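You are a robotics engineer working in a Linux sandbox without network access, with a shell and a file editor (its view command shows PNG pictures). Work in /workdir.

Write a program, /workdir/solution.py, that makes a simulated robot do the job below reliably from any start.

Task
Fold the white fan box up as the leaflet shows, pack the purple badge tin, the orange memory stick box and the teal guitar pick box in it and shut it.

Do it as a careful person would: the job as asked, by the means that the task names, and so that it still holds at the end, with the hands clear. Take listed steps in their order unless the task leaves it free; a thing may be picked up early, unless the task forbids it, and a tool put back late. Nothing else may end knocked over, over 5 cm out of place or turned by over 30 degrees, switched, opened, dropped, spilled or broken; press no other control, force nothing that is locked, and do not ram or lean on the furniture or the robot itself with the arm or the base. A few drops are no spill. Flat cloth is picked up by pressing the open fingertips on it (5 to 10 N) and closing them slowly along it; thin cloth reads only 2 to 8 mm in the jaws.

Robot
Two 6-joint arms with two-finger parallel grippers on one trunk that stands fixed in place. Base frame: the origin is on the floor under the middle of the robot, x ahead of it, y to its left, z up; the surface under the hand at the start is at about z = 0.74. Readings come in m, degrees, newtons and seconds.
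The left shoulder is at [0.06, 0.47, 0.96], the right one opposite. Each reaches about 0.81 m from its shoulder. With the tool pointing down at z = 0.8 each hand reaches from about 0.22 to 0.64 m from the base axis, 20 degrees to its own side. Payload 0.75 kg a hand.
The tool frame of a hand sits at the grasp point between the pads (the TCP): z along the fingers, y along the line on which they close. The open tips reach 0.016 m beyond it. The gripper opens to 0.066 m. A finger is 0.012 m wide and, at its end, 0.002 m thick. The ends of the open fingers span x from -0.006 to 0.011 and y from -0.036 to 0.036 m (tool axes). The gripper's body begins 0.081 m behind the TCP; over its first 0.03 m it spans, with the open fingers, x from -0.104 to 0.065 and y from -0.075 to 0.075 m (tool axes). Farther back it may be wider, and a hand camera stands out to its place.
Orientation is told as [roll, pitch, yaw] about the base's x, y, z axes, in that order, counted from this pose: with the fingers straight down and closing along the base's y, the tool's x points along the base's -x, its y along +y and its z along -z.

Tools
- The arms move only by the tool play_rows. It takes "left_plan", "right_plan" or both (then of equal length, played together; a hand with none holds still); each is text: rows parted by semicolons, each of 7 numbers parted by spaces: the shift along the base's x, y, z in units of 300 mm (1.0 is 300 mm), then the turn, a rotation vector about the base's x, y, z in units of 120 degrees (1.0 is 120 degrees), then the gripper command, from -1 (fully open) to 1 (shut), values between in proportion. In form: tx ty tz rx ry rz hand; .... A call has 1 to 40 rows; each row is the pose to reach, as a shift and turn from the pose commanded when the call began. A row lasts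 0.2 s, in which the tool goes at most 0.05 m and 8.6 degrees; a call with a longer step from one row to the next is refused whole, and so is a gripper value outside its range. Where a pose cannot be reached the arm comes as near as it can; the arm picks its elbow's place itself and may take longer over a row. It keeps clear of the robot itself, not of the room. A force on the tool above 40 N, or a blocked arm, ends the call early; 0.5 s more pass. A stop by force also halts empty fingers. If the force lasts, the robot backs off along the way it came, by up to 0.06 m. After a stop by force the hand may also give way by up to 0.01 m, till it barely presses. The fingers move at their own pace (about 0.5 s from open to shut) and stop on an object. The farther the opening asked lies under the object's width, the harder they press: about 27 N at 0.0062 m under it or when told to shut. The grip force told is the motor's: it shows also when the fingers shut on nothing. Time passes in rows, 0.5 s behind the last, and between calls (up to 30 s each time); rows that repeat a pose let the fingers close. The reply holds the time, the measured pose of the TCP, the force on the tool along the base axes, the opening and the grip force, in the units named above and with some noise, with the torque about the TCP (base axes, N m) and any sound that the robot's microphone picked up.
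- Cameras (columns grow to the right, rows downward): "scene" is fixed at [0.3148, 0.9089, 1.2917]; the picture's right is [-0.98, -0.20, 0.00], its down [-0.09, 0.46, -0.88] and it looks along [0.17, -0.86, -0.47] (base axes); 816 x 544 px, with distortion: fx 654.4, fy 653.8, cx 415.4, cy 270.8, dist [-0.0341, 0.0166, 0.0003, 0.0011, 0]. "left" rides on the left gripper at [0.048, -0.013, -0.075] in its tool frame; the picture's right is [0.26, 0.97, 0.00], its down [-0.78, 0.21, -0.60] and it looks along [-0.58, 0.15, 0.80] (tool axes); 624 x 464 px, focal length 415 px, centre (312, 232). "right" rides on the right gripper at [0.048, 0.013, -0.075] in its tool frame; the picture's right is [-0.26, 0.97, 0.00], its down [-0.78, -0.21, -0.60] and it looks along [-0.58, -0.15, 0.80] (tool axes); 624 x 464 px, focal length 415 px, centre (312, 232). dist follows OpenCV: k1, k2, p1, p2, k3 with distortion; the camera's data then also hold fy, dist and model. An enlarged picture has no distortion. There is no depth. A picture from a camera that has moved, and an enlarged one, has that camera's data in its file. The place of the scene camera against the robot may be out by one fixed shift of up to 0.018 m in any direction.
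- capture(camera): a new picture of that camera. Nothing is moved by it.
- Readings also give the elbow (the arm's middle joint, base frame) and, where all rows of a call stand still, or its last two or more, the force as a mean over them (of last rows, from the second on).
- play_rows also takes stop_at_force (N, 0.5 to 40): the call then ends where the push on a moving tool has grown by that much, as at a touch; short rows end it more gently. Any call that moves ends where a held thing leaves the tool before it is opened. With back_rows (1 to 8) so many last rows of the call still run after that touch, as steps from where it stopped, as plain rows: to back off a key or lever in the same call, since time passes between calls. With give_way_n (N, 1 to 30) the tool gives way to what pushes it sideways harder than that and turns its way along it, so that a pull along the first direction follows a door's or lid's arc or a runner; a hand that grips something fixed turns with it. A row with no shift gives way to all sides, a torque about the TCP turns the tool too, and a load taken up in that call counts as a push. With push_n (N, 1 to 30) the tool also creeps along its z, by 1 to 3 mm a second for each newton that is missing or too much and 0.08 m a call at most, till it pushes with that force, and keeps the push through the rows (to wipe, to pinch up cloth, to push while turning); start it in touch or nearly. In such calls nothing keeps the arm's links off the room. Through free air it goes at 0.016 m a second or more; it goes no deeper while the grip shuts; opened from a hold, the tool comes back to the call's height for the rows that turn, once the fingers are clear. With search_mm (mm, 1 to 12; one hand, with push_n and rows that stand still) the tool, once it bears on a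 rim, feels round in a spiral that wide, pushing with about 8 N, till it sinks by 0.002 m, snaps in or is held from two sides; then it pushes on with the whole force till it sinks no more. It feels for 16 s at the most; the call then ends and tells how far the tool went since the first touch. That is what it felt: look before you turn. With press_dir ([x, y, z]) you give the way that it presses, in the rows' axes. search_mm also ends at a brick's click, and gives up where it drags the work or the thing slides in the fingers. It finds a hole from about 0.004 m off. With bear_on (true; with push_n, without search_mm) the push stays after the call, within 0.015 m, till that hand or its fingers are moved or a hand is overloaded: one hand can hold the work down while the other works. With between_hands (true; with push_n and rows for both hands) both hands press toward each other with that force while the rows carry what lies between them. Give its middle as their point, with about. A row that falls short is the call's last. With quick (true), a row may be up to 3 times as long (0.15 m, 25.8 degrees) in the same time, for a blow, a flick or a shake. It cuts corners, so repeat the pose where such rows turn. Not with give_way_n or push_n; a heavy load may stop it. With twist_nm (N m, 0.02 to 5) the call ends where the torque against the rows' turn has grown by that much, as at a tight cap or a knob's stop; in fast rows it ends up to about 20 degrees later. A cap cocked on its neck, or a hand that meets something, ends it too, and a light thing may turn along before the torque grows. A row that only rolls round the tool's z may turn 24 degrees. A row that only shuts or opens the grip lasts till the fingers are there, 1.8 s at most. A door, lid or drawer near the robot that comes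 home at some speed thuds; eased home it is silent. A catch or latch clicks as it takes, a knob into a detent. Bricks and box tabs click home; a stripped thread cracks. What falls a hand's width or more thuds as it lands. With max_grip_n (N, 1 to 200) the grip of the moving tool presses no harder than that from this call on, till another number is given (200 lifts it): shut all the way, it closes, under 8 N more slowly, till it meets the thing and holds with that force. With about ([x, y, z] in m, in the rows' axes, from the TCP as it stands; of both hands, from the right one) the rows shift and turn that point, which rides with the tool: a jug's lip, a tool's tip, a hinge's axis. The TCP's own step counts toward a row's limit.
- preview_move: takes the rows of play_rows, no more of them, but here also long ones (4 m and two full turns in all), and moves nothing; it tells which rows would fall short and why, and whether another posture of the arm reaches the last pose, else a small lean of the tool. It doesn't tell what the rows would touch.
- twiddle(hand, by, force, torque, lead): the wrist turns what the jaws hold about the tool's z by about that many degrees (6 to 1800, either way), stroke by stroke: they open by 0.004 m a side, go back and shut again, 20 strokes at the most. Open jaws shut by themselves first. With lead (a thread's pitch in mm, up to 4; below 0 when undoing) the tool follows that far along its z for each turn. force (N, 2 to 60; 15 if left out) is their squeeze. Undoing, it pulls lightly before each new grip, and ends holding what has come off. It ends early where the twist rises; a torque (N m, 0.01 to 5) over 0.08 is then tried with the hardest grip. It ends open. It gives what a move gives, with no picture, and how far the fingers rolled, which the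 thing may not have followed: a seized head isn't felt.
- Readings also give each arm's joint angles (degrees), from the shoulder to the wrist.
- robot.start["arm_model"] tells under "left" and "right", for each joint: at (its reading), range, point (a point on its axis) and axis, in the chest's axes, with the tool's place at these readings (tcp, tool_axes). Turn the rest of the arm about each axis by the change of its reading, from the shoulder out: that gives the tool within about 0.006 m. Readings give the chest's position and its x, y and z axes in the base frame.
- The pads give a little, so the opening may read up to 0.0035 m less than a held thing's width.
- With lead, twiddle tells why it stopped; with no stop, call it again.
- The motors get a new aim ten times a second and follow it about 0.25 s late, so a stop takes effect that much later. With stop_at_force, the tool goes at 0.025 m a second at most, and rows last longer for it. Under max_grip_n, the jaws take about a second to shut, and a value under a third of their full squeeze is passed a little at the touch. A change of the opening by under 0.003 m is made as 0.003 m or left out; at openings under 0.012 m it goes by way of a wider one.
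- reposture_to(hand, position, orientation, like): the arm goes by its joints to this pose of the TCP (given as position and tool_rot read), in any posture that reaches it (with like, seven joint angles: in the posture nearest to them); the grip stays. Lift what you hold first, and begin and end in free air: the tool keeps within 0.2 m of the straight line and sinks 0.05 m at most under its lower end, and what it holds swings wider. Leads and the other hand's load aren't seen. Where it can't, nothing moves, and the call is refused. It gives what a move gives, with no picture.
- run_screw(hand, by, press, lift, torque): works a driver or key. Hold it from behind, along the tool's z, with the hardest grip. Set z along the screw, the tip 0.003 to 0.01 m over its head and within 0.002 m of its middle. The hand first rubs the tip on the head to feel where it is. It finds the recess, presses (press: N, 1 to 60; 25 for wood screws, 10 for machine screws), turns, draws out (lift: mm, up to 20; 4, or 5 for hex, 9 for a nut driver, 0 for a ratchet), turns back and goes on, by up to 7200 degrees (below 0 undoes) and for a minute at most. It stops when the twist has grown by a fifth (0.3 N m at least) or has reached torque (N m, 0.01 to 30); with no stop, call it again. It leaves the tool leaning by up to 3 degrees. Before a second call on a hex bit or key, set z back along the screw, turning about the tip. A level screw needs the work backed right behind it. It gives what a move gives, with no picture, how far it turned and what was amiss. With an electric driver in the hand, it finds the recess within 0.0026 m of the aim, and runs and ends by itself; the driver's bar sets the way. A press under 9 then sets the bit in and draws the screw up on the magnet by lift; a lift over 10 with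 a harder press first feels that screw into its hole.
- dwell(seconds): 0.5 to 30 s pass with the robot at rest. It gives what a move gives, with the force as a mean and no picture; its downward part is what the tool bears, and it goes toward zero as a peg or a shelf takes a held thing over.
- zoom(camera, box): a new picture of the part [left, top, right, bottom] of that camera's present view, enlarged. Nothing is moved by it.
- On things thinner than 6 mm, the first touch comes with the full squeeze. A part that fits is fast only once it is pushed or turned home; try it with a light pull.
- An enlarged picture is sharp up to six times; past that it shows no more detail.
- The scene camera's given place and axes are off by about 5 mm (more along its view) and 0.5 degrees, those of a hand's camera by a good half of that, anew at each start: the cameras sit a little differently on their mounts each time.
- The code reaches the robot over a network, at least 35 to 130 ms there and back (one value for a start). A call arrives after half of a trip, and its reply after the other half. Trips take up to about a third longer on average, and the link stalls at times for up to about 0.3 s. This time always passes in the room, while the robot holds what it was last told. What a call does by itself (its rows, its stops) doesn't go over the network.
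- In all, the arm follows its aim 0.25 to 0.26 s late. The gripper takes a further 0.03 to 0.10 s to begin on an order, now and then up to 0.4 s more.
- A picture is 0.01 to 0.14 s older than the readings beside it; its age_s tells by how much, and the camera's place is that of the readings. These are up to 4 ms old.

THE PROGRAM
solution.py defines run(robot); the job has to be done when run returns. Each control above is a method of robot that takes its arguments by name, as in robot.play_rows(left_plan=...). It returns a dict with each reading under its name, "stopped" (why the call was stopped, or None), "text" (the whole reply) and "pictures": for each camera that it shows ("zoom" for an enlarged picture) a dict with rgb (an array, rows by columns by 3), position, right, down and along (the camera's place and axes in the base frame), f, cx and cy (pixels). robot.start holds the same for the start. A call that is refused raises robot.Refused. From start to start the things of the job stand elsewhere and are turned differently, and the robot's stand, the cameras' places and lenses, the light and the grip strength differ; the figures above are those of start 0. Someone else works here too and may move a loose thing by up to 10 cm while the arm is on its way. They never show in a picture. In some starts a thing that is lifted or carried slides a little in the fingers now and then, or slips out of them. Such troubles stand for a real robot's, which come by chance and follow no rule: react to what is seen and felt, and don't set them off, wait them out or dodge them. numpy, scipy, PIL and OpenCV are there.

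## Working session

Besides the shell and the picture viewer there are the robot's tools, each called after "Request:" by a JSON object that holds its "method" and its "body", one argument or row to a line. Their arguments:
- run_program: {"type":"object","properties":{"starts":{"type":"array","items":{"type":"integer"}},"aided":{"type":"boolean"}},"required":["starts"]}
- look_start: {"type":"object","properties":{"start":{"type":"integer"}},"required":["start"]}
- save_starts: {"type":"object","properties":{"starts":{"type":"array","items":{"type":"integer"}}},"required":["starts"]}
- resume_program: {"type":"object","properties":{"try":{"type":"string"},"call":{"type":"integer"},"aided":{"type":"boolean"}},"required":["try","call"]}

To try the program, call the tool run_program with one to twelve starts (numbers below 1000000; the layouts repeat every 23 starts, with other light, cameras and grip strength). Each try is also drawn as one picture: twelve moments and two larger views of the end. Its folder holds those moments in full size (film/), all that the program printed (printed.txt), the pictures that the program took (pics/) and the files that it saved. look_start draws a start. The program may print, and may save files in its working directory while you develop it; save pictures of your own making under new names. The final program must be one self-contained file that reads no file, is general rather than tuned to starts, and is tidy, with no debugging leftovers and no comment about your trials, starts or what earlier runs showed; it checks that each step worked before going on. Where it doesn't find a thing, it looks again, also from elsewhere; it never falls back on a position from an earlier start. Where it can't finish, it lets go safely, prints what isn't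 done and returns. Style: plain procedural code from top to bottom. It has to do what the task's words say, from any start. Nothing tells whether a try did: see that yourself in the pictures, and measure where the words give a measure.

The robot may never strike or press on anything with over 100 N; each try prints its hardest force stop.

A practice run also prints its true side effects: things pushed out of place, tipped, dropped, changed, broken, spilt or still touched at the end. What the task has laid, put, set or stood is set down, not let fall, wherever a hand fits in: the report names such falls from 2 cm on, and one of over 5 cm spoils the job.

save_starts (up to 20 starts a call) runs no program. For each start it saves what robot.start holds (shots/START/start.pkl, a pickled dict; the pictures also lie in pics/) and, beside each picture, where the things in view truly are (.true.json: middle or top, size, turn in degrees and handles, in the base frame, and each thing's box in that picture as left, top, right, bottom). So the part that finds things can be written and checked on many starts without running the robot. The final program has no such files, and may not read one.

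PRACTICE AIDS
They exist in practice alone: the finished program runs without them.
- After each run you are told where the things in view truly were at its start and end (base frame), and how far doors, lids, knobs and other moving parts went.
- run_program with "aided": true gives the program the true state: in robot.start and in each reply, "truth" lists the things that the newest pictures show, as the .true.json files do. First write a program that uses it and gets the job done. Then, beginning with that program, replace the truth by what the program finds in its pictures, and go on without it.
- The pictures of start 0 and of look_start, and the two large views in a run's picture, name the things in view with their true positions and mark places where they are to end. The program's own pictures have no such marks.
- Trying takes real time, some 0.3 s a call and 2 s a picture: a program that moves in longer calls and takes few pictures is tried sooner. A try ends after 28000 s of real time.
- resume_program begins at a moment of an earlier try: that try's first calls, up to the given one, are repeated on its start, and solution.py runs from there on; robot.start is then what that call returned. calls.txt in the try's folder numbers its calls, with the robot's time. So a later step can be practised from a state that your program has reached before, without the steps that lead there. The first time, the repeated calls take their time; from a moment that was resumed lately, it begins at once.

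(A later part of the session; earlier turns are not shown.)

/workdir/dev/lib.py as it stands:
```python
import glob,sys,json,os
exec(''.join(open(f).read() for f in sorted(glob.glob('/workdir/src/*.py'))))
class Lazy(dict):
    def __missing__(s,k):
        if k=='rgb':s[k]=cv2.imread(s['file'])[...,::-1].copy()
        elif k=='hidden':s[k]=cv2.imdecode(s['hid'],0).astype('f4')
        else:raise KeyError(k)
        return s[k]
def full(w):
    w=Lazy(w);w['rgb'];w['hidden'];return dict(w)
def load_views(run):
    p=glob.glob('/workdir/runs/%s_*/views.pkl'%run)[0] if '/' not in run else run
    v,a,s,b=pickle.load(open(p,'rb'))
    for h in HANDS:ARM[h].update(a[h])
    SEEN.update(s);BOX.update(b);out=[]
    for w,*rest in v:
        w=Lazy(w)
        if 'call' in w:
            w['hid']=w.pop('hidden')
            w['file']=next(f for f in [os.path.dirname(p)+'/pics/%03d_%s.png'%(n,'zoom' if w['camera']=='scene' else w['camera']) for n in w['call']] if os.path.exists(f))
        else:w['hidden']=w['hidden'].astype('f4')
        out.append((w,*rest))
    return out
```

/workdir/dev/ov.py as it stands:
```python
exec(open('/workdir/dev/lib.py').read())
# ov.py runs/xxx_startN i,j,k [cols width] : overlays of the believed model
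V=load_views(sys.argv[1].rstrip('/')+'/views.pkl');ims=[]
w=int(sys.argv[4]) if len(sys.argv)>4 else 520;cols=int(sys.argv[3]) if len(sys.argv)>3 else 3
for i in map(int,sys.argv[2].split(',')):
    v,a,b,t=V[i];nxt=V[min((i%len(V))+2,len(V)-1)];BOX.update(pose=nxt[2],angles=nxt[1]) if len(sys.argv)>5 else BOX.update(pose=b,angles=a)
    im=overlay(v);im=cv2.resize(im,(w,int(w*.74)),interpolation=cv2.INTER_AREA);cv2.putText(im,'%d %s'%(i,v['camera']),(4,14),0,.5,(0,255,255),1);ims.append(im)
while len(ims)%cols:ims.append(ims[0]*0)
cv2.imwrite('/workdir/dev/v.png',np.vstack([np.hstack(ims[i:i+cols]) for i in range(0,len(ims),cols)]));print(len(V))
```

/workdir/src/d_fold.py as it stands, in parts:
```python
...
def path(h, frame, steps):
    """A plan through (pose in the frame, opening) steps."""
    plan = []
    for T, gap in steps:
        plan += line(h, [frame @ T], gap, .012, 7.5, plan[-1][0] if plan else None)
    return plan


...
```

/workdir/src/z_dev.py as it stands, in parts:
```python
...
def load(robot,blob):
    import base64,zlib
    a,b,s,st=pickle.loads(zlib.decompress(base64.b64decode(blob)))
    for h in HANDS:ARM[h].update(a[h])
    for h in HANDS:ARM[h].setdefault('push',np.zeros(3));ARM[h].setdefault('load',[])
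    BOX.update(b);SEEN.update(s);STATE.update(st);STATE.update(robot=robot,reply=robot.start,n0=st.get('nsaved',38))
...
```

Request:
{"method": "run_program", "body": {
  "starts": [2,3,5,6,10,11,12,13],
  "aided": true
}}

```text
start 2: the program ran to its end; ended at 1220 s after 729 calls; force stops 3, the hardest at 45 N; side effects: none; picture: runs/091_start2/film.png
truly, at the start (base frame, m): white fan box middle [0.523, 0.173, 0.741], turned 3.0 degrees; purple badge tin middle [0.491, -0.126, 0.758], turned 162.0 degrees; white fan box inside top [0.523, 0.175, 0.743], turned 3.0 degrees; orange memory stick box middle [0.435, -0.183, 0.757], turned 143.0 degrees; teal guitar pick box middle [0.409, -0.258, 0.757], turned 159.0 degrees; white fan box left side middle [0.414, 0.168, 0.741], turned to 0.0 degrees (shut 90.0, open 0.0); brown goods board middle [0.443, -0.188, 0.744], turned 150.0 degrees; white fan box left front ear middle [0.42, 0.074, 0.741], turned to -0.0 degrees (shut 90.0, open 0.0); white fan box left back ear middle [0.41, 0.259, 0.741], turned to 0.0 degrees (shut 90.0, open 0.0); white fan box front wall middle [0.528, 0.082, 0.741], turned to -0.0 degrees (shut 90.0, open 0.0); white fan box wall top middle [0.53, 0.056, 0.741], turned to -0.0 degrees (shut 90.0, open 0.0); white fan box inner wall middle [0.531, 0.031, 0.741], turned to 0.0 degrees (shut 90.0, open 0.0); white fan box back wall middle [0.518, 0.265, 0.741], turned to -0.0 degrees (shut 90.0, open 0.0); white fan box left lid wing middle [0.415, 0.349, 0.741], turned to 0.0 degrees (shut 90.0, open 0.0); white fan box right side middle [0.632, 0.179, 0.741], turned to 0.0 degrees (shut 90.0, open 0.0); white fan box lid middle [0.514, 0.351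, 0.741], turned to 0.0 degrees (shut 90.0, open 0.0)
truly, at the end (base frame, m): white fan box middle [0.389, 0.18, 0.741], turned -17.0 degrees; white fan box left back ear middle [0.349, 0.261, 0.764], turned to 89.3 degrees (shut 90.0, open 0.0); white fan box left lid wing middle [0.313, 0.207, 0.77], turned to 92.7 degrees (shut 90.0, open 0.0); white fan box left side middle [0.306, 0.205, 0.764], turned to 89.1 degrees (shut 90.0, open 0.0); white fan box back wall middle [0.409, 0.247, 0.764], turned to 87.2 degrees (shut 90.0, open 0.0); white fan box lid middle [0.391, 0.187, 0.787], turned to 92.4 degrees (shut 90.0, open 0.0); white fan box left front ear middle [0.314, 0.134, 0.764], turned to 89.6 degrees (shut 90.0, open 0.0); white fan box wall top middle [0.37, 0.117, 0.787], turned to 84.8 degrees (shut 90.0, open 0.0); white fan box lid flap middle [0.372, 0.124, 0.769], turned to 85.7 degrees (shut 90.0, open 0.0); brown goods board middle [0.443, -0.188, 0.744], turned 150.0 degrees; white fan box inner wall middle [0.371, 0.12, 0.765], turned to 95.6 degrees (shut 90.0, open 0.0); white fan box right lid wing middle [0.468, 0.161, 0.77], turned to 92.7 degrees (shut 90.0, open 0.0); white fan box front wall middle [0.369, 0.114, 0.764], turned to 89.4 degrees (shut 90.0, open 0.0); white fan box right side middle [0.472, 0.155, 0.764], turned to 89.1 degrees (shut 90.0, open 0.0)
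truly, parts that move: white fan box left side turns from 90 (shut) to 0 (open) degrees: 0 at the start, 0 to 148.5 on the way, 89.1 at the end; white fan box left front ear turns from 90 (shut) to 0 (open) degrees: -0 at the start, -25.7 to 155.8 on the way, 89.6 at the end; white fan box left back ear turns from 90 (shut) to 0 (open) degrees: 0 at the start, -25.9 to 155.8 on the way, 89.3 at the end; white fan box front wall turns from 90 (shut) to 0 (open) degrees: -0 at the start, -0.1 to 91.1 on the way, 89.4 at the end; white fan box wall top turns from 90 (shut) to 0 (open) degrees: -0 at the start, -0 to 86.1 on the way, 84.8 at the end; white fan box inner wall turns from 90 (shut) to 0 (open) degrees: 0 at the start, 0 to 113.3 on the way, 95.6 at the end; white fan box back wall turns from 90 (shut) to 0 (open) degrees: -0 at the start, -0.7 to 90.6 on the way, 87.2 at the end; white fan box left lid wing turns from 90 (shut) to 0 (open) degrees: 0 at the start, 0 to 166.9 on the way, 92.7 at the end
The box is folded, packed and shut.

start 3: the program ran to its end; ended at 1150 s after 721 calls; force stops 5, the hardest at 53 N; side effects: none; picture: runs/091_start3/film.png
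truly, at the start (base frame, m): white fan box middle [0.421, 0.29, 0.741], turned -91.0 degrees; purple badge tin middle [0.438, -0.018, 0.758], turned -167.0 degrees; white fan box inside top [0.422, 0.29, 0.743], turned -91.0 degrees; orange memory stick box middle [0.42, -0.096, 0.757], turned 174.0 degrees; teal guitar pick box middle [0.437, -0.174, 0.757], turned -170.0 degrees; white fan box right front ear middle [0.324, 0.182, 0.741], turned to -0.0 degrees (shut 90.0, open 0.0); white fan box front wall middle [0.329, 0.291, 0.741], turned to -0.0 degrees (shut 90.0, open 0.0); white fan box wall top middle [0.303, 0.292, 0.741], turned to -0.0 degrees (shut 90.0, open 0.0); brown goods board middle [0.43, -0.096, 0.744], turned -179.0 degrees; white fan box right side middle [0.419, 0.18, 0.741], turned to 0.0 degrees (shut 90.0, open 0.0); white fan box inner wall middle [0.277, 0.292, 0.741], turned to 0.0 degrees (shut 90.0, open 0.0); white fan box right back ear middle [0.51, 0.179, 0.741], turned to 0.0 degrees (shut 90.0, open 0.0); white fan box left front ear middle [0.328, 0.4, 0.741], turned to -0.0 degrees (shut 90.0, open 0.0); white fan box back wall middle [0.512, 0.288, 0.741], turned to -0.0 degrees (shut 90.0, open 0.0); white fan box left side middle [0.423, 0.399, 0.741], turned to 0.0 degrees (shut 90.0, open 0.0); white fan box left back ear middle [0.514, 0.397, 0.741], turned to 0.0 degrees (shut 90.0, open 0.0)
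truly, at the end (base frame, m): white fan box middle [0.384, 0.166, 0.741], turned -17.0 degrees; white fan box left back ear middle [0.344, 0.247, 0.764], turned to 89.4 degrees (shut 90.0, open 0.0); white fan box left lid wing middle [0.307, 0.193, 0.77], turned to 93.2 degrees (shut 90.0, open 0.0); white fan box back wall middle [0.404, 0.233, 0.764], turned to 87.8 degrees (shut 90.0, open 0.0); white fan box left side middle [0.3, 0.192, 0.764], turned to 89.0 degrees (shut 90.0, open 0.0); white fan box lid middle [0.386, 0.173, 0.787], turned to 91.8 degrees (shut 90.0, open 0.0); white fan box right back ear middle [0.462, 0.212, 0.764], turned to 89.4 degrees (shut 90.0, open 0.0); white fan box wall top middle [0.365, 0.103, 0.787], turned to 83.5 degrees (shut 90.0, open 0.0); white fan box lid flap middle [0.367, 0.111, 0.769], turned to 87.8 degrees (shut 90.0, open 0.0); white fan box right lid wing middle [0.462, 0.147, 0.77], turned to 94.4 degrees (shut 90.0, open 0.0); white fan box inner wall middle [0.366, 0.107, 0.765], turned to 95.6 degrees (shut 90.0, open 0.0); white fan box front wall middle [0.364, 0.1, 0.764], turned to 89.4 degrees (shut 90.0, open 0.0); white fan box right side middle [0.467, 0.141, 0.764], turned to 89.0 degrees (shut 90.0, open 0.0); brown goods board middle [0.43, -0.096, 0.744], turned -179.0 degrees
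truly, parts that move: white fan box right front ear turns from 90 (shut) to 0 (open) degrees: -0 at the start, -36.4 to 156.4 on the way, 89.6 at the end; white fan box front wall turns from 90 (shut) to 0 (open) degrees: -0 at the start, -0.1 to 91.3 on the way, 89.4 at the end; white fan box wall top turns from 90 (shut) to 0 (open) degrees: -0 at the start, -0 to 85.6 on the way, 83.5 at the end; white fan box right side turns from 90 (shut) to 0 (open) degrees: 0 at the start, 0 to 151.6 on the way, 89 at the end; white fan box inner wall turns from 90 (shut) to 0 (open) degrees: 0 at the start, 0 to 122.9 on the way, 95.6 at the end; white fan box right back ear turns from 90 (shut) to 0 (open) degrees: 0 at the start, -36.8 to 156.8 on the way, 89.4 at the end; white fan box left front ear turns from 90 (shut) to 0 (open) degrees: -0 at the start, -30.1 to 155.8 on the way, 89.6 at the end; white fan box back wall turns from 90 (shut) to 0 (open) degrees: -0 at the start, -0.9 to 90.6 on the way, 87.8 at the end
The box is folded, packed and shut.

start 5: the program ran to its end; ended at 1106 s after 651 calls; force stops 1, the hardest at 44 N; side effects: none; picture: runs/091_start5/film.png
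truly, at the start (base frame, m): white fan box middle [0.364, 0.195, 0.741], turned -108.0 degrees; purple badge tin middle [0.443, -0.205, 0.758], turned 75.0 degrees; white fan box inside top [0.366, 0.194, 0.743], turned -108.0 degrees; orange memory stick box middle [0.382, -0.152, 0.757], turned 56.0 degrees; teal guitar pick box middle [0.306, -0.13, 0.757], turned 72.0 degrees; white fan box left side middle [0.398, 0.299, 0.741], turned to 0.0 degrees (shut 90.0, open 0.0); white fan box back wall middle [0.452, 0.167, 0.741], turned to -0.0 degrees (shut 90.0, open 0.0); white fan box left back ear middle [0.485, 0.271, 0.741], turned to 0.0 degrees (shut 90.0, open 0.0); white fan box front wall middle [0.277, 0.223, 0.741], turned to -0.0 degrees (shut 90.0, open 0.0); white fan box left front ear middle [0.308, 0.327, 0.741], turned to -0.0 degrees (shut 90.0, open 0.0); brown goods board middle [0.378, -0.161, 0.744], turned 63.0 degrees; white fan box wall top middle [0.252, 0.231, 0.741], turned to -0.0 degrees (shut 90.0, open 0.0); white fan box right side middle [0.331, 0.091, 0.741], turned to 0.0 degrees (shut 90.0, open 0.0); white fan box lid middle [0.534, 0.14, 0.741], turned to 0.0 degrees (shut 90.0, open 0.0); white fan box right back ear middle [0.418, 0.063, 0.741], turned to 0.0 degrees (shut 90.0, open 0.0); white fan box left lid wing middle [0.567, 0.234, 0.741], turned to 0.0 degrees (shut 90.0, open 0.0)
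truly, at the end (base frame, m): white fan box middle [0.383, 0.172, 0.741], turned -18.0 degrees; white fan box left back ear middle [0.345, 0.254, 0.764], turned to 89.3 degrees (shut 90.0, open 0.0); white fan box left lid wing middle [0.307, 0.201, 0.772], turned to 92.7 degrees (shut 90.0, open 0.0); white fan box left side middle [0.3, 0.199, 0.764], turned to 89.3 degrees (shut 90.0, open 0.0); white fan box lid middle [0.385, 0.179, 0.789], turned to 90.8 degrees (shut 90.0, open 0.0); white fan box back wall middle [0.405, 0.239, 0.764], turned to 87.0 degrees (shut 90.0, open 0.0); brown goods board middle [0.378, -0.161, 0.744], turned 63.0 degrees; white fan box wall top middle [0.362, 0.109, 0.787], turned to 84.2 degrees (shut 90.0, open 0.0); white fan box lid flap middle [0.364, 0.117, 0.773], turned to 88.3 degrees (shut 90.0, open 0.0); white fan box inner wall middle [0.363, 0.113, 0.765], turned to 94.9 degrees (shut 90.0, open 0.0); white fan box right lid wing middle [0.46, 0.15, 0.772], turned to 94.9 degrees (shut 90.0, open 0.0); white fan box front wall middle [0.361, 0.106, 0.764], turned to 89.4 degrees (shut 90.0, open 0.0); white fan box right side middle [0.465, 0.144, 0.764], turned to 89.0 degrees (shut 90.0, open 0.0); yellow kids t-shirt middle [0.633, -0.286, 0.772], its own corners (two of the hem, then the upper outer ends) [[0.554, -0.29, 0.741], [0.626, -0.282, 0.741], [0.682, -0.384, 0.741], [0.578, -0.209, 0.741]], the middle of its top edge [0.717, -0.308, 0.745], 20% lying open
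truly, parts that move: white fan box left side turns from 90 (shut) to 0 (open) degrees: 0 at the start, 0 to 149.6 on the way, 89.3 at the end; white fan box back wall turns from 90 (shut) to 0 (open) degrees: -0 at the start, -0.7 to 90.6 on the way, 87 at the end; white fan box left back ear turns from 90 (shut) to 0 (open) degrees: 0 at the start, -29 to 156 on the way, 89.3 at the end; white fan box front wall turns from 90 (shut) to 0 (open) degrees: -0 at the start, -0.2 to 91.2 on the way, 89.4 at the end; white fan box left front ear turns from 90 (shut) to 0 (open) degrees: -0 at the start, -28.8 to 154.7 on the way, 89.6 at the end; white fan box wall top turns from 90 (shut) to 0 (open) degrees: -0 at the start, -0 to 86.2 on the way, 84.2 at the end; white fan box right side turns from 90 (shut) to 0 (open) degrees: 0 at the start, 0 to 150.2 on the way, 89 at the end; white fan box lid turns from 90 (shut) to 0 (open) degrees: 0 at the start, -0.2 to 90.8 on the way, 90.8 at the end
The box is folded, packed and shut.

start 6: the program ran to its end; ended at 1172 s after 716 calls; force stops 3, the hardest at 42 N; side effects: none; picture: runs/091_start6/film.png
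truly, at the start (base frame, m): white fan box middle [0.448, 0.164, 0.741], turned -35.0 degrees; purple badge tin middle [0.392, -0.211, 0.758], turned -60.0 degrees; white fan box inside top [0.449, 0.166, 0.743], turned -35.0 degrees; orange memory stick box middle [0.472, -0.206, 0.757], turned -79.0 degrees; teal guitar pick box middle [0.542, -0.168, 0.757], turned -63.0 degrees; brown goods board middle [0.469, -0.197, 0.744], turned -72.0 degrees; white fan box left front ear middle [0.304, 0.149, 0.741], turned to -0.0 degrees (shut 90.0, open 0.0); white fan box wall top middle [0.381, 0.068, 0.741], turned to -0.0 degrees (shut 90.0, open 0.0); white fan box front wall middle [0.395, 0.089, 0.741], turned to -0.0 degrees (shut 90.0, open 0.0); white fan box inner wall middle [0.366, 0.047, 0.741], turned to 0.0 degrees (shut 90.0, open 0.0); white fan box left side middle [0.358, 0.227, 0.741], turned to 0.0 degrees (shut 90.0, open 0.0); white fan box right front ear middle [0.484, 0.025, 0.741], turned to -0.0 degrees (shut 90.0, open 0.0); white fan box right side middle [0.537, 0.102, 0.741], turned to 0.0 degrees (shut 90.0, open 0.0); white fan box left back ear middle [0.41, 0.301, 0.741], turned to 0.0 degrees (shut 90.0, open 0.0); white fan box back wall middle [0.5, 0.24, 0.741], turned to -0.0 degrees (shut 90.0, open 0.0); white fan box right back ear middle [0.589, 0.177, 0.741], turned to 0.0 degrees (shut 90.0, open 0.0)
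truly, at the end (base frame, m): white fan box middle [0.372, 0.168, 0.741], turned -17.0 degrees; white fan box inside top [0.372, 0.169, 0.743], turned -17.0 degrees; white fan box left back ear middle [0.332, 0.248, 0.764], turned to 89.5 degrees (shut 90.0, open 0.0); white fan box left lid wing middle [0.295, 0.194, 0.769], turned to 93.9 degrees (shut 90.0, open 0.0); white fan box back wall middle [0.392, 0.234, 0.764], turned to 88.9 degrees (shut 90.0, open 0.0); white fan box left side middle [0.289, 0.193, 0.764], turned to 89.2 degrees (shut 90.0, open 0.0); white fan box lid middle [0.374, 0.173, 0.786], turned to 91.5 degrees (shut 90.0, open 0.0); white fan box wall top middle [0.353, 0.104, 0.787], turned to 83.6 degrees (shut 90.0, open 0.0); white fan box left front ear middle [0.297, 0.121, 0.764], turned to 89.6 degrees (shut 90.0, open 0.0); white fan box lid flap middle [0.355, 0.111, 0.767], turned to 88.0 degrees (shut 90.0, open 0.0); white fan box inner wall middle [0.354, 0.108, 0.765], turned to 95.9 degrees (shut 90.0, open 0.0); white fan box right lid wing middle [0.451, 0.147, 0.769], turned to 91.7 degrees (shut 90.0, open 0.0); white fan box front wall middle [0.352, 0.101, 0.764], turned to 89.4 degrees (shut 90.0, open 0.0); brown goods board middle [0.469, -0.197, 0.744], turned -72.0 degrees; white fan box right side middle [0.455, 0.142, 0.764], turned to 89.1 degrees (shut 90.0, open 0.0)
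truly, parts that move: white fan box left front ear turns from 90 (shut) to 0 (open) degrees: -0 at the start, -31.5 to 158 on the way, 89.6 at the end; white fan box wall top turns from 90 (shut) to 0 (open) degrees: -0 at the start, -0 to 85.2 on the way, 83.6 at the end; white fan box front wall turns from 90 (shut) to 0 (open) degrees: -0 at the start, -0.9 to 91.1 on the way, 89.4 at the end; white fan box inner wall turns from 90 (shut) to 0 (open) degrees: 0 at the start, 0 to 122 on the way, 95.9 at the end; white fan box left side turns from 90 (shut) to 0 (open) degrees: 0 at the start, 0 to 150.3 on the way, 89.2 at the end; white fan box right front ear turns from 90 (shut) to 0 (open) degrees: -0 at the start, -29.1 to 157.8 on the way, 89.6 at the end; white fan box right side turns from 90 (shut) to 0 (open) degrees: 0 at the start, 0 to 149.6 on the way, 89.1 at the end; white fan box left back ear turns from 90 (shut) to 0 (open) degrees: 0 at the start, -31.8 to 156.7 on the way, 89.5 at the end
The box is folded, packed and shut.

start 10: the program ran to its end; ended at 1212 s after 736 calls; force stops 1, the hardest at 48 N; side effects: none; picture: runs/091_start10/film.png
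truly, at the start (base frame, m): white fan box middle [0.458, 0.287, 0.741], turned -47.0 degrees; purple badge tin middle [0.396, 0.032, 0.758], turned -160.0 degrees; white fan box inside top [0.459, 0.289, 0.743], turned -47.0 degrees; orange memory stick box middle [0.387, -0.048, 0.757], turned -179.0 degrees; teal guitar pick box middle [0.413, -0.123, 0.757], turned -163.0 degrees; brown goods board middle [0.397, -0.046, 0.744], turned -172.0 degrees; white fan box left side middle [0.384, 0.368, 0.741], turned to 0.0 degrees (shut 90.0, open 0.0); white fan box left front ear middle [0.315, 0.303, 0.741], turned to -0.0 degrees (shut 90.0, open 0.0); white fan box front wall middle [0.39, 0.225, 0.741], turned to -0.0 degrees (shut 90.0, open 0.0); white fan box left back ear middle [0.451, 0.429, 0.741], turned to 0.0 degrees (shut 90.0, open 0.0); white fan box wall top middle [0.371, 0.208, 0.741], turned to -0.0 degrees (shut 90.0, open 0.0); white fan box back wall middle [0.525, 0.35, 0.741], turned to -0.0 degrees (shut 90.0, open 0.0); white fan box inner wall middle [0.353, 0.19, 0.741], turned to 0.0 degrees (shut 90.0, open 0.0); white fan box right side middle [0.532, 0.207, 0.741], turned to 0.0 degrees (shut 90.0, open 0.0); white fan box left lid wing middle [0.524, 0.483, 0.741], turned to 0.0 degrees (shut 90.0, open 0.0); white fan box right front ear middle [0.463, 0.143, 0.741], turned to -0.0 degrees (shut 90.0, open 0.0)
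truly, at the end (base frame, m): white fan box middle [0.393, 0.173, 0.741], turned -18.0 degrees; white fan box inside top [0.394, 0.174, 0.743], turned -18.0 degrees; white fan box left back ear middle [0.355, 0.254, 0.764], turned to 89.6 degrees (shut 90.0, open 0.0); white fan box left lid wing middle [0.317, 0.199, 0.769], turned to 93.5 degrees (shut 90.0, open 0.0); white fan box left side middle [0.311, 0.199, 0.764], turned to 89.1 degrees (shut 90.0, open 0.0); white fan box back wall middle [0.414, 0.238, 0.764], turned to 90.0 degrees (shut 90.0, open 0.0); white fan box lid middle [0.395, 0.177, 0.786], turned to 90.6 degrees (shut 90.0, open 0.0); white fan box right back ear middle [0.472, 0.217, 0.764], turned to 89.6 degrees (shut 90.0, open 0.0); white fan box left front ear middle [0.318, 0.128, 0.764], turned to 89.6 degrees (shut 90.0, open 0.0); white fan box wall top middle [0.373, 0.11, 0.787], turned to 82.0 degrees (shut 90.0, open 0.0); white fan box lid flap middle [0.375, 0.116, 0.767], turned to 88.5 degrees (shut 90.0, open 0.0); white fan box inner wall middle [0.374, 0.113, 0.765], turned to 98.1 degrees (shut 90.0, open 0.0); white fan box front wall middle [0.372, 0.107, 0.764], turned to 89.5 degrees (shut 90.0, open 0.0); white fan box right lid wing middle [0.472, 0.15, 0.769], turned to 89.0 degrees (shut 90.0, open 0.0); white fan box right side middle [0.476, 0.146, 0.764], turned to 89.1 degrees (shut 90.0, open 0.0); brown goods board middle [0.39, -0.049, 0.744], turned -169.0 degrees
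truly, parts that move: white fan box left side turns from 90 (shut) to 0 (open) degrees: 0 at the start, 0 to 148.5 on the way, 89.1 at the end; white fan box left front ear turns from 90 (shut) to 0 (open) degrees: -0 at the start, -25.9 to 154.5 on the way, 89.6 at the end; white fan box front wall turns from 90 (shut) to 0 (open) degrees: -0 at the start, -0.1 to 91.2 on the way, 89.5 at the end; white fan box left back ear turns from 90 (shut) to 0 (open) degrees: 0 at the start, -26.1 to 154.7 on the way, 89.6 at the end; white fan box wall top turns from 90 (shut) to 0 (open) degrees: -0 at the start, -0 to 83.8 on the way, 82 at the end; white fan box back wall turns from 90 (shut) to 0 (open) degrees: -0 at the start, -0.5 to 90.6 on the way, 90 at the end; white fan box inner wall turns from 90 (shut) to 0 (open) degrees: 0 at the start, 0 to 121.6 on the way, 98.1 at the end; white fan box right side turns from 90 (shut) to 0 (open) degrees: 0 at the start, 0 to 149.4 on the way, 89.1 at the end
The box is folded, packed and shut.

start 11: the program ran to its end; ended at 52 s after 17 calls; force stops 0; side effects: none; picture: runs/091_start11/film.png
truly, at the start (base frame, m): white fan box middle [0.334, 0.275, 0.741], turned -112.0 degrees; purple badge tin middle [0.45, -0.057, 0.758], turned 131.0 degrees; white fan box inside top [0.335, 0.274, 0.743], turned -112.0 degrees; orange memory stick box middle [0.372, -0.077, 0.757], turned 112.0 degrees; teal guitar pick box middle [0.311, -0.128, 0.757], turned 128.0 degrees; brown goods board middle [0.377, -0.086, 0.744], turned 119.0 degrees; white fan box right side middle [0.292, 0.174, 0.741], turned to 0.0 degrees (shut 90.0, open 0.0); white fan box right back ear middle [0.377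, 0.139, 0.741], turned to 0.0 degrees (shut 90.0, open 0.0); white fan box right front ear middle [0.205, 0.21, 0.741], turned to -0.0 degrees (shut 90.0, open 0.0); white fan box back wall middle [0.418, 0.24, 0.741], turned to -0.0 degrees (shut 90.0, open 0.0); white fan box front wall middle [0.249, 0.31, 0.741], turned to -0.0 degrees (shut 90.0, open 0.0); white fan box wall top middle [0.225, 0.319, 0.741], turned to -0.0 degrees (shut 90.0, open 0.0); white fan box right lid wing middle [0.464, 0.115, 0.741], turned to 0.0 degrees (shut 90.0, open 0.0); white fan box inner wall middle [0.201, 0.329, 0.741], turned to -0.0 degrees (shut 90.0, open 0.0); white fan box lid middle [0.499, 0.207, 0.741], turned to -0.0 degrees (shut 90.0, open 0.0); white fan box left side middle [0.375, 0.376, 0.741], turned to 0.0 degrees (shut 90.0, open 0.0)
truly, at the end (base frame, m): white fan box middle [0.334, 0.275, 0.741], turned -112.0 degrees; purple badge tin middle [0.45, -0.057, 0.758], turned 131.0 degrees; white fan box inside top [0.335, 0.274, 0.743], turned -112.0 degrees; orange memory stick box middle [0.372, -0.077, 0.757], turned 112.0 degrees; teal guitar pick box middle [0.311, -0.128, 0.757], turned 128.0 degrees; white fan box left front ear middle [0.288, 0.411, 0.741], turned to -0.0 degrees (shut 90.0, open 0.0); white fan box front wall middle [0.249, 0.31, 0.741], turned to -0.0 degrees (shut 90.0, open 0.0); white fan box left side middle [0.375, 0.376, 0.741], turned to 0.0 degrees (shut 90.0, open 0.0); white fan box wall top middle [0.225, 0.319, 0.741], turned to -0.0 degrees (shut 90.0, open 0.0); white fan box inner wall middle [0.201, 0.329, 0.741], turned to -0.0 degrees (shut 90.0, open 0.0); white fan box left back ear middle [0.459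, 0.341, 0.741], turned to 0.0 degrees (shut 90.0, open 0.0); white fan box back wall middle [0.418, 0.24, 0.741], turned to -0.0 degrees (shut 90.0, open 0.0); white fan box right front ear middle [0.205, 0.21, 0.741], turned to -0.0 degrees (shut 90.0, open 0.0); white fan box right side middle [0.292, 0.174, 0.741], turned to 0.0 degrees (shut 90.0, open 0.0); white fan box right back ear middle [0.377, 0.139, 0.741], turned to 0.0 degrees (shut 90.0, open 0.0); white fan box left lid wing middle [0.539, 0.298, 0.741], turned to 0.0 degrees (shut 90.0, open 0.0)
truly, parts that move: white fan box right side turns from 90 (shut) to 0 (open) degrees: 0 at the start, 0 to 0 on the way, 0 at the end; white fan box right back ear turns from 90 (shut) to 0 (open) degrees: 0 at the start, 0 to 0 on the way, 0 at the end; white fan box right front ear turns from 90 (shut) to 0 (open) degrees: -0 at the start, -0 to -0 on the way, -0 at the end; white fan box back wall turns from 90 (shut) to 0 (open) degrees: -0 at the start, -0 to -0 on the way, -0 at the end; white fan box front wall turns from 90 (shut) to 0 (open) degrees: -0 at the start, -0 to -0 on the way, -0 at the end; white fan box wall top turns from 90 (shut) to 0 (open) degrees: -0 at the start, -0 to -0 on the way, -0 at the end; white fan box right lid wing turns from 90 (shut) to 0 (open) degrees: 0 at the start, 0 to 0 on the way, 0 at the end; white fan box inner wall turns from 90 (shut) to 0 (open) degrees: -0 at the start, -0 to -0 on the way, -0 at the end
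Stopped: the flat box was not found. Not done: get ready, raise sides, fold ears, crease front, fold front, pack goods, fold wings, fold tuck, shut.

start 12: the program ran to its end; ended at 1234 s after 725 calls; force stops 5, the hardest at 52 N; side effects: none; picture: runs/091_start12/film.png
truly, at the start (base frame, m): white fan box middle [0.391, 0.304, 0.741], turned -29.0 degrees; purple badge tin middle [0.296, -0.05, 0.758], turned -87.0 degrees; white fan box inside top [0.391, 0.305, 0.743], turned -29.0 degrees; orange memory stick box middle [0.37, -0.082, 0.757], turned -106.0 degrees; teal guitar pick box middle [0.449, -0.08, 0.757], turned -90.0 degrees; brown goods board middle [0.371, -0.072, 0.744], turned -99.0 degrees; white fan box back wall middle [0.434, 0.384, 0.741], turned to -0.0 degrees (shut 90.0, open 0.0); white fan box lid middle [0.476, 0.46, 0.741], turned to 0.0 degrees (shut 90.0, open 0.0); white fan box right back ear middle [0.53, 0.332, 0.741], turned to 0.0 degrees (shut 90.0, open 0.0); white fan box left back ear middle [0.339, 0.436, 0.741], turned to 0.0 degrees (shut 90.0, open 0.0); white fan box inner wall middle [0.322, 0.178, 0.741], turned to 0.0 degrees (shut 90.0, open 0.0); white fan box right lid wing middle [0.564, 0.416, 0.741], turned to 0.0 degrees (shut 90.0, open 0.0); white fan box left lid wing middle [0.39, 0.51, 0.741], turned to 0.0 degrees (shut 90.0, open 0.0); white fan box right front ear middle [0.441, 0.169, 0.741], turned to -0.0 degrees (shut 90.0, open 0.0); white fan box right side middle [0.487, 0.252, 0.741], turned to 0.0 degrees (shut 90.0, open 0.0); white fan box left side middle [0.295, 0.356, 0.741], turned to 0.0 degrees (shut 90.0, open 0.0)
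truly, at the end (base frame, m): white fan box middle [0.38, 0.14, 0.741], turned -9.0 degrees; purple badge tin middle [0.352, 0.137, 0.752], turned -48.0 degrees; white fan box inside top [0.38, 0.141, 0.743], turned -9.0 degrees; orange memory stick box middle [0.399, 0.182, 0.751], turned -9.0 degrees; teal guitar pick box middle [0.41, 0.125, 0.751], turned 82.0 degrees; white fan box lid flap middle [0.392, 0.219, 0.92], turned to 7.3 degrees (shut 90.0, open 0.0); white fan box left lid wing middle [0.311, 0.226, 0.839], turned to 92.5 degrees (shut 90.0, open 0.0); white fan box lid middle [0.394, 0.23, 0.839], turned to 48.7 degrees (shut 90.0, open 0.0); white fan box right lid wing middle [0.472, 0.201, 0.839], turned to 90.9 degrees (shut 90.0, open 0.0); white fan box left back ear middle [0.329, 0.216, 0.764], turned to 85.7 degrees (shut 90.0, open 0.0); white fan box back wall middle [0.392, 0.223, 0.758], turned to 48.0 degrees (shut 90.0, open 0.0); white fan box left side middle [0.294, 0.153, 0.764], turned to 89.0 degrees (shut 90.0, open 0.0); white fan box right back ear middle [0.451, 0.197, 0.764], turned to 85.7 degrees (shut 90.0, open 0.0); white fan box wall top middle [0.37, 0.074, 0.787], turned to 83.8 degrees (shut 90.0, open 0.0); white fan box right side middle [0.466, 0.127, 0.764], turned to 89.0 degrees (shut 90.0, open 0.0); white fan box inner wall middle [0.371, 0.078, 0.765], turned to 95.3 degrees (shut 90.0, open 0.0)
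truly, parts that move: white fan box back wall turns from 90 (shut) to 0 (open) degrees: -0 at the start, -0.8 to 90.6 on the way, 48 at the end; white fan box lid turns from 90 (shut) to 0 (open) degrees: 0 at the start, -0.3 to 90.4 on the way, 48.7 at the end; white fan box right back ear turns from 90 (shut) to 0 (open) degrees: 0 at the start, -28.3 to 155.8 on the way, 85.7 at the end; white fan box left back ear turns from 90 (shut) to 0 (open) degrees: 0 at the start, -26.9 to 154.9 on the way, 85.7 at the end; white fan box inner wall turns from 90 (shut) to 0 (open) degrees: 0 at the start, 0 to 120.4 on the way, 95.3 at the end; white fan box right lid wing turns from 90 (shut) to 0 (open) degrees: 0 at the start, 0 to 167.3 on the way, 90.9 at the end; white fan box left lid wing turns from 90 (shut) to 0 (open) degrees: 0 at the start, 0 to 169.4 on the way, 92.5 at the end; white fan box right front ear turns from 90 (shut) to 0 (open) degrees: -0 at the start, -28.1 to 156.7 on the way, 89.6 at the end
Stopped: the right arm is blocked. Not done: shut.

start 13: the program ran to its end; ended at 852 s after 512 calls; force stops 1, the hardest at 40 N; side effects: none; picture: runs/091_start13/film.png
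truly, at the start (base frame, m): white fan box middle [0.411, 0.211, 0.741], turned -89.0 degrees; purple badge tin middle [0.391, -0.155, 0.758], turned 15.0 degrees; white fan box inside top [0.413, 0.211, 0.743], turned -89.0 degrees; orange memory stick box middle [0.407, -0.077, 0.757], turned -4.0 degrees; teal guitar pick box middle [0.388, 0.001, 0.757], turned 12.0 degrees; brown goods board middle [0.397, -0.077, 0.744], turned 3.0 degrees; white fan box front wall middle [0.32, 0.209, 0.741], turned to -0.0 degrees (shut 90.0, open 0.0); white fan box right side middle [0.414, 0.102, 0.741], turned to 0.0 degrees (shut 90.0, open 0.0); white fan box wall top middle [0.294, 0.208, 0.741], turned to -0.0 degrees (shut 90.0, open 0.0); white fan box back wall middle [0.503, 0.213, 0.741], turned to -0.0 degrees (shut 90.0, open 0.0); white fan box right front ear middle [0.32, 0.1, 0.741], turned to -0.0 degrees (shut 90.0, open 0.0); white fan box left side middle [0.409, 0.32, 0.741], turned to 0.0 degrees (shut 90.0, open 0.0); white fan box inner wall middle [0.268, 0.207, 0.741], turned to 0.0 degrees (shut 90.0, open 0.0); white fan box right back ear middle [0.505, 0.104, 0.741], turned to 0.0 degrees (shut 90.0, open 0.0); white fan box left front ear middle [0.315, 0.318, 0.741], turned to -0.0 degrees (shut 90.0, open 0.0); white fan box left back ear middle [0.5, 0.322, 0.741], turned to 0.0 degrees (shut 90.0, open 0.0)
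truly, at the end (base frame, m): white fan box middle [0.345, 0.366, 0.742], turned -112.0 degrees; purple badge tin middle [0.343, 0.396, 0.752], turned 80.0 degrees; orange memory stick box middle [0.407, -0.077, 0.757], turned -4.0 degrees; teal guitar pick box middle [0.388, 0.001, 0.757], turned 12.0 degrees; white fan box wall top middle [0.283, 0.39, 0.787], turned to 82.6 degrees (shut 90.0, open 0.0); white fan box inner wall middle [0.287, 0.389, 0.765], turned to 96.4 degrees (shut 90.0, open 0.0); white fan box front wall middle [0.28, 0.391, 0.764], turned to 89.4 degrees (shut 90.0, open 0.0); white fan box right side middle [0.312, 0.285, 0.764], turned to 89.0 degrees (shut 90.0, open 0.0); white fan box left front ear middle [0.305, 0.444, 0.765], turned to 89.6 degrees (shut 90.0, open 0.0); white fan box right back ear middle [0.386, 0.283, 0.764], turned to 82.3 degrees (shut 90.0, open 0.0); white fan box left side middle [0.377, 0.446, 0.764], turned to 89.0 degrees (shut 90.0, open 0.0); white fan box left back ear middle [0.432, 0.397, 0.764], turned to 82.3 degrees (shut 90.0, open 0.0); white fan box back wall middle [0.43, 0.332, 0.742], turned to -0.0 degrees (shut 90.0, open 0.0); white fan box lid middle [0.51, 0.3, 0.741], turned to 0.0 degrees (shut 90.0, open 0.0); white fan box right lid wing middle [0.476, 0.207, 0.742], turned to 0.1 degrees (shut 90.0, open 0.0); white fan box left lid wing middle [0.549, 0.39, 0.742], turned to 0.0 degrees (shut 90.0, open 0.0)
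truly, parts that move: white fan box front wall turns from 90 (shut) to 0 (open) degrees: -0 at the start, -0.1 to 91.1 on the way, 89.4 at the end; white fan box right side turns from 90 (shut) to 0 (open) degrees: 0 at the start, 0 to 148.2 on the way, 89 at the end; white fan box wall top turns from 90 (shut) to 0 (open) degrees: -0 at the start, -0 to 84.9 on the way, 82.6 at the end; white fan box back wall turns from 90 (shut) to 0 (open) degrees: -0 at the start, -0.7 to 0.3 on the way, -0 at the end; white fan box right front ear turns from 90 (shut) to 0 (open) degrees: -0 at the start, -25.1 to 156.7 on the way, 89.6 at the end; white fan box left side turns from 90 (shut) to 0 (open) degrees: 0 at the start, 0 to 148.5 on the way, 89 at the end; white fan box inner wall turns from 90 (shut) to 0 (open) degrees: 0 at the start, -0.1 to 121.8 on the way, 96.4 at the end; white fan box right back ear turns from 90 (shut) to 0 (open) degrees: 0 at the start, -25.3 to 154.7 on the way, 82.3 at the end
    pack(name)
    ~~~~^^^^^^
  File "solution.py", line 1829, in pack
    raise Stuck('the %s does not get into the box' % name)
<run_path>.Stuck: the memory stick box does not get into the box
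SAVED tX call 506
```

```bash
cd /workdir; head -8 runs/091_start11/log.txt; echo; grep -n "" runs/091_start12/log.txt | sed -n '/== fold_wings/,$p' | cut -c1-210; echo;  sed -n '/== fold_front/,$p' runs/091_start13/log.txt | cut -c1-250 | head -30; python3 dev/ov.py runs/091_start11 0,1,2,3 2 700
```

```text
blank None 0.4551922694732577 0.23636363636363636
blank (0.42, 0.2) 0.5875024907080941 0.8921933085501859
blank (0.42, 0.4) 0.31510710259301017 0.8056872037914692
blank (0.42, 0) 0.25051202588901783 0.2116788321167883
Stopped: the flat box was not found. Not done: get ready, raise sides, fold ears, crease front, fold front, pack goods, fold wings, fold tuck, shut.
Traceback (most recent call last):
  File "solution.py", line 1918, in job
    step()

138:== fold_wings t974 box 350 366 -110 wL=95 wR=92
139:SAVED t7 call 600
140:r0.98/2 wall t979 @[-10 -6] | tip [-86 -1 22] err [0 -1 -1] F [-1 6 -3] gap 2/17N
141:carried rm24 t986 @[-1 14] | tip [-94 0 81] err [-2 0 -2] F [-1 1 -4] gap 28/0N
142:  mt 0.81/1 sv 0.82 []  |pe 1 -15 -1.3 TRUE T=84(87)
143:brought t988 box 388 199 -17 
144:r0.85/2 r0.89/0 tk 0>50 rm25 an18 (53/8) t1000 tk=47 @[-2 13] | tip [2 226 5] err [-1 1 1] F [-9 3 31] gap 48/8N
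145:  mt 0.85/2 sv 0.87 [76.] tk=21 |pe 0 -14 -1.4 TRUE T=84(87)
146:r0.90/0 r0.83/1 tk 21>85 rm25 an27 (60/8) t1018 tk=92 @[-2 13] | tip [-2 216 4] err [-4 -2 0] F [-12 2 28] gap 39/0N
147:  mt 0.84/2 sv 0.77 [61.] tk=43 |pe 1 -14 -1.7 TRUE tk=47(43) T=84(87)
148:r0.76/1 r0.75/1 tk 43>104 rm25 an33 (50/0) t1034 tk=126 @[-3 14] | tip [-0 208 4] err [-3 -4 -0] F [-11 0 26] gap 29/0N
149:  mt 0.81/1 sv 0.83 [109.] tk=66 |pe 2 -14 -1.9 TRUE T=84(87)
150:== fold_tuck t1040 box 389 194 -17 tk=66
151:SAVED t8 call 646
152:r0.53/6 steady rm14 t1051 @[-2 14] | tip [-26 -70 36] err [-3 -7 -11] F [0 -1 -0] gap 10/0N
153:r0.73/3 lifted rm22 gap 35 t1060 Lid=14 @[-1 4] | tip [42 89 178] err [-1 4 -0] F [-9 6 3] gap 2/28N
154:  mt 0.81/1  mt 0.76/0 sv 0.60 [103.] B=18 |pe 1 -16 -1.5 TRUE T=84(87) B=25(18)
155:  lk 407 first -138 B=24 Lid=2 |pe 1 -16 -1.5 TRUE T=84(87)
156:SAVED sL call 663
157:lid rm16 side -1 t1089 B=91 Lid=34 @[1 3] | tip [-26 35 83] err [2 7 0] F [5 4 -1] gap 62/0N
158:off t1092 B=91 Lid=29 @[6 -4] | tip [-20 -67 50] err [3 4 14] F [-1 -15 14] gap 0/20N
159:lid -2.0 t1094 B=91 Lid=49 @[6 -4] | tip [-28 24 72] err [-0 3 -1] F [0 2 5] gap 62/0N
160:at tuck t1096 B=91 Lid=46 @[6 -7] | tip [-24 -70 97] err [-0 -2 -4] F [-1 -10 0] gap 0/20N
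161:turned t1098 B=90 Lid=44 tk=94 @[6 -7] | tip [-24 -47 77] err [-1 -2 -5] F [-1 -15 1] gap 0/21N
162:in t1106 B=90 Lid=60 tk=110 @[9 -8] | tip [-22 -55 51] err [2 -2 -4] F [1 5 -6] gap 0/20N
163:-14.0 t1106 B=90 Lid=60 tk=110 @[9 -8] | tip [-24 17 64] err [4 2 6] F [-6 3 26] gap 64/6N
164:out t1108 B=85 Lid=77 tk=-14 @[9 -10] | tip [-24 18 58] err [3 2 -1] F [4 1 13] gap 63/3N
165:down t1110 B=87 Lid=83 tk=-40 @[7 -9] | tip [-25 15 54] err [2 0 3] F [-4 2 11] gap 62/1N
166:  mt 0.47/6 0.11/44 0.29/53 LOST
167:  mt 0.45/9 0.62/49 0.11/77  mt 0.59/1 0.57/9 0.11/29  mt 0.69/1 0.05/177 0.12/12 sv 0.39 [5.] B=96 |pe -2 -14 -1.1 TRUE T=84(87) tk=-0(92) Lid=42(87) beR=86(83)
168:  lk 135 first -17 B=53 Lid=38 tk=40 |pe -2 -14 -1.1 TRUE T=84(87) tk=-0(40) Lid=42(38) beR=86(83)
169:r0.45/8 steady rm10 t1157 tk=-0 @[2 14] | tip [-22 -71 41] err [-4 -3 -6] F [1 3 1] gap 9/0N
170:SAVED sL call 694
171:lid rm25 side 1 t1168 B=79 Lid=62 @[4 8] | tip [-24 29 83] err [-1 1 -0] F [-1 0 -3] gap 62/2N
172:off t1171 B=79 Lid=61 @[4 8] | tip [-19 -78 33] err [-0 -2 -3] F [-3 -7 3] gap 0/16N
173:lid -2.0 t1172 B=84 Lid=70 tk=-0 @[4 8] | tip [-25 22 71] err [-3 0 -2] F [3 -0 4] gap 62/0N
174:at tuck t1175 B=84 Lid=71 tk=-0 @[4 8] | tip [-19 -81 108] err [-1 -2 -3] F [-3 -7 0] gap 0/16N
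175:turned t1177 B=84 Lid=71 tk=-18 @[3 9] | tip [-19 -51 81] err [-0 -1 -1] F [-3 -10 2] gap 0/16N
176:in t1180 B=88 Lid=81 tk=-45 @[3 9] | tip [-19 -57 55] err [-0 1 -0] F [1 3 -4] gap 0/16N
177:-2.0 t1180 B=88 Lid=81 tk=-45 @[3 9] | tip [-25 15 58] err [-3 -1 -1] F [-6 3 8] gap 62/1N
178:out t1182 B=88 Lid=83 tk=-7 @[3 9] | tip [-25 15 56] err [-3 -2 -3] F [-4 1 4] gap 62/1N
179:down t1184 B=88 Lid=90 tk=-7 @[3 9] | tip [-25 15 49] err [-3 -0 -2] F [-9 3 8] gap 62/1N
180:  mt 0.67/10 0.47/14 0.21/55  mt 0.66/3 0.05/150 0.18/82 sv 0.44 [4.] B=65 |pe -3 -15 -1.4 TRUE tk=7(92) Lid=61(86) T=84(87) beL=87(83)
181:  lk 83 first 33 B=59 Lid=35 tk=40 |pe -3 -15 -1.4 TRUE tk=7(40) Lid=61(35) T=84(87) beL=87(83)
182:ENDED None
183:NOT THERE right 0
184:ENDED None
185:ENDED None
186:Stopped: the right arm is blocked. Not done: shut.
187:Traceback (most recent call last):
188:  File "solution.py", line 1918, in job
189:    step()
190:    ~~~~^^
191:  File "solution.py", line 1868, in shut
192:    shift = do(steady)
193:  File "solution.py", line 1670, in do
194:    result = step(*args, **options)
195:  File "solution.py", line 1329, in steady
196:    travel('right', q, OPEN)
197:    ~~~~~~^^^^^^^^^^^^^^^^^^
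198:  File "solution.py", line 405, in travel
199:    raise Stuck('the %s arm is blocked' % h)
200:<run_path>.Stuck: the right arm is blocked
201:SAVED tX call 714
202:ENDED stopped in row 4 (left hand): the force on the tool passed its limit a
203:NOT THERE left 0
204:SAVED state call 725

== fold_front t646 box 345 366 -112 sL=89 sR=89 feL=90 feR=90 F=89 T=83 I=96
SAVED t5 call 383
m0.5 badge [ 390. -158.  749.] [-1. -3.] 75
m0.7 badge [ 389. -158.  749.] [-2. -3.] 76
took badge tin t668 T=83 @[3 -4] | tip [475 231 15] err [3 -2 -2] F [-5 2 -3] gap 49/8N
set t677 T=83 @[3 -4] | tip [288 62 7] err [0 0 -1] F [9 0 8] gap 49/8N
m0.2 badge [306.  81. 740.] [5. 1.] 18
m0.2 badge [306.  81. 740.] [5. 1.] 12
took badge tin t695 T=83 @[3 -4] | tip [283 67 6] err [0 -0 -0] F [3 5 -2] gap 49/9N
r0.99/2 set t704 T=83 @[3 -2] | tip [-27 -10 7] err [0 -1 -2] F [0 1 6] gap 49/9N
m0.4 badge [346. 399. 743.] [3. 3.] -83
m0.8 memor [406. -80. 749.] [-1. -3.] 1
m7.8 m0.8 memor [406. -79. 749.] [-1. -2.] -1
m7.2 m0.8 memor [406. -78. 749.] [-1. -1.] -2
m4.9 m0.8 memor [406. -78. 749.] [-1. -1.] -2
m5.4 m0.7 memor [406. -78. 749.] [-1. -1.] -2
m5.0 m0.8 memor [406. -78. 749.] [-1. -1.] -2
m5.3 m0.7 memor [406. -78. 749.] [-1. -1.] -2
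m5.0 m0.7 memor [406. -78. 749.] [-1. -1.] -2
m5.4 m0.8 memor [406. -78. 749.] [-1. -1.] -2
m4.8 m0.8 memor [406. -78. 749.] [-1. -1.] -2
m5.3 Stopped: the memory stick box does not get into the box. Not done: pack goods, fold wings, fold tuck, shut.
Traceback (most recent call last):
  File "solution.py", line 1918, in job
    step()
    ~~~~^^
  File "solution.py", line 1897, in pack_goods
    pack(name)
    ~~~~^^^^^^
  File "solution.py", line 1829, in packTraceback (most recent call last):
  File "/workdir/dev/ov.py", line 3, in <module>
    V=load_views(sys.argv[1].rstrip('/')+'/views.pkl');ims=[]
  File "<string>", line 20, in load_views
StopIteration
```

View /workdir/dev/v.png

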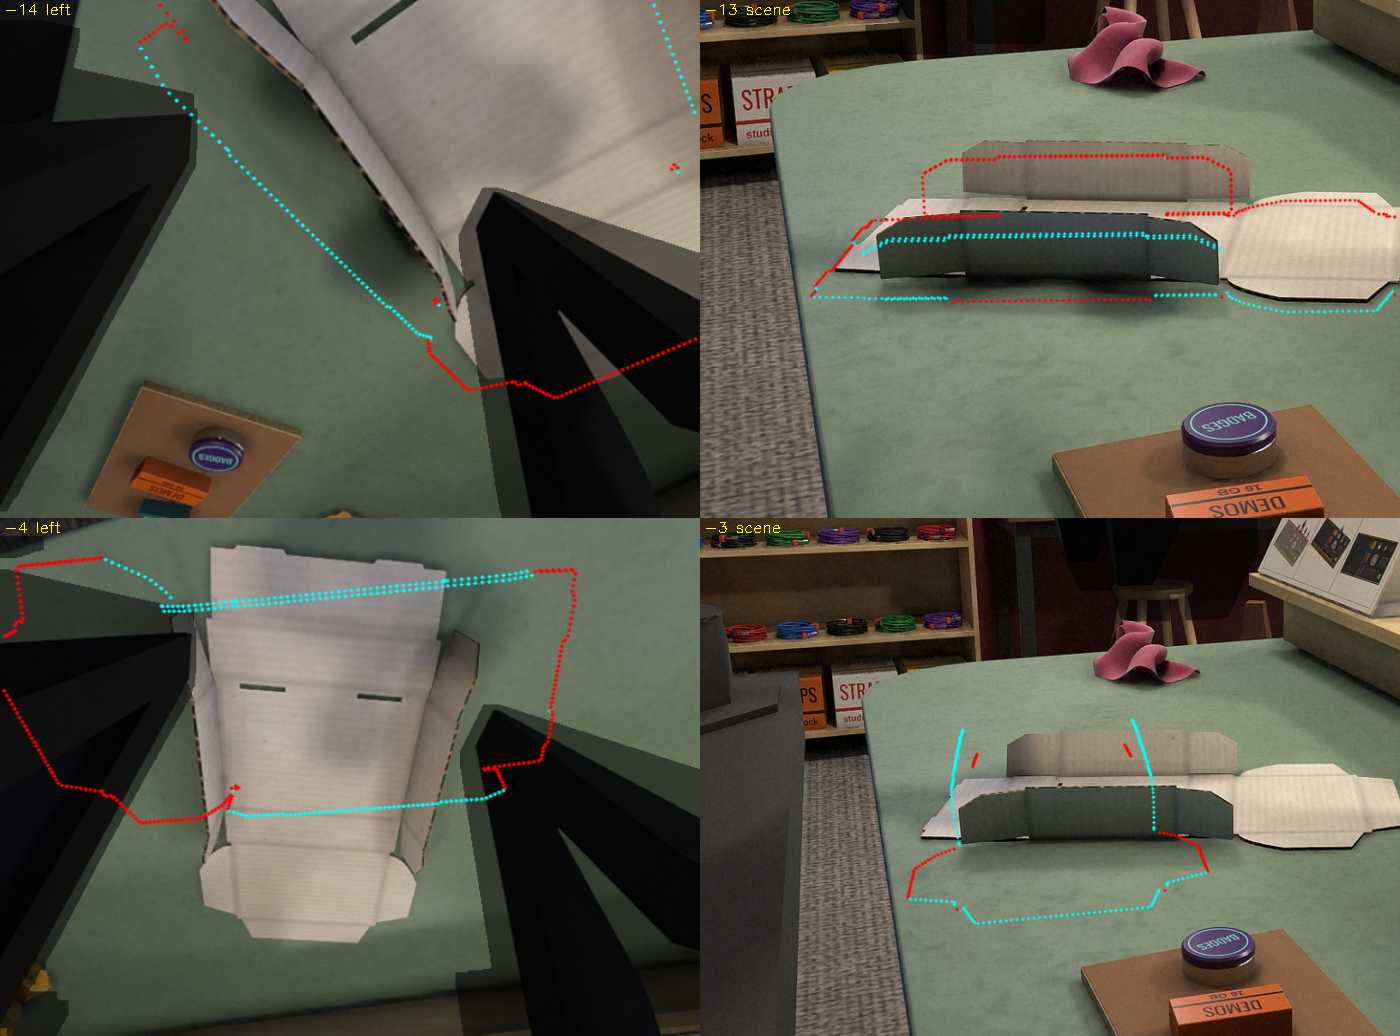

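```bash
cd /workdir; ls runs/091_start11/pics; python3 -c "
import pickle
v=pickle.load(open('runs/091_start11/views.pkl','rb'))[0]
print([(w[0]['call'],w[0]['camera']) for w in v])"; head -20 runs/091_start11/calls.txt | cut -c1-100; ls runs/091_start12/pics | wc -l; df -h /workdir | tail -1; du -sh runs
```

```text
000_left.json
000_left.png
000_right.json
000_right.png
000_scene.json
000_scene.png
006_zoom.json
006_zoom.png
009_left.json
009_left.png
012_left.json
012_left.png
015_left.json
015_left.png
[((5, 5), 'scene'), ((7, 7), 'left'), ((9, 9), 'left'), ((11, 11), 'left')]
1 0.8 s reposture_to
2 2.8 s play_rows
3 3.6 s reposture_to
4 6.1 s play_rows
5 6.1 s zoom
6 16.5 s play_rows
7 16.6 s capture
8 26.3 s play_rows
9 26.4 s capture
10 37.2 s play_rows
11 37.3 s capture
12 45.2 s play_rows
13 46.2 s play_rows
14 48.8 s play_rows
15 50.0 s play_rows
16 51.0 s play_rows
17 52.4 s play_rows
410
/dev/vda        252G  9.0G   73G  11% /
7.5G	runs
```

```bash
cd /workdir; python3 - <<'EOF'
s=open('dev/lib.py').read()
s=s.replace("    for w,*rest in v:\n","    files=sorted((f for f in glob.glob(os.path.dirname(p)+'/pics/*.png') if not os.path.basename(f).startswith('000_')),key=lambda f:int(os.path.basename(f).split('_')[0]))\n    files=files[len(files)-len(v):]\n    for k,(w,*rest) in enumerate(v):\n")
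i=s.index("            w['file']=next");j=s.index("\n",i)
s=s[:i]+"            w['file']=files[k]"+s[j:]
open('dev/lib.py','w').write(s)
EOF
python3 dev/ov.py runs/091_start11 0,1,2,3 2 700
```

```text
4
```

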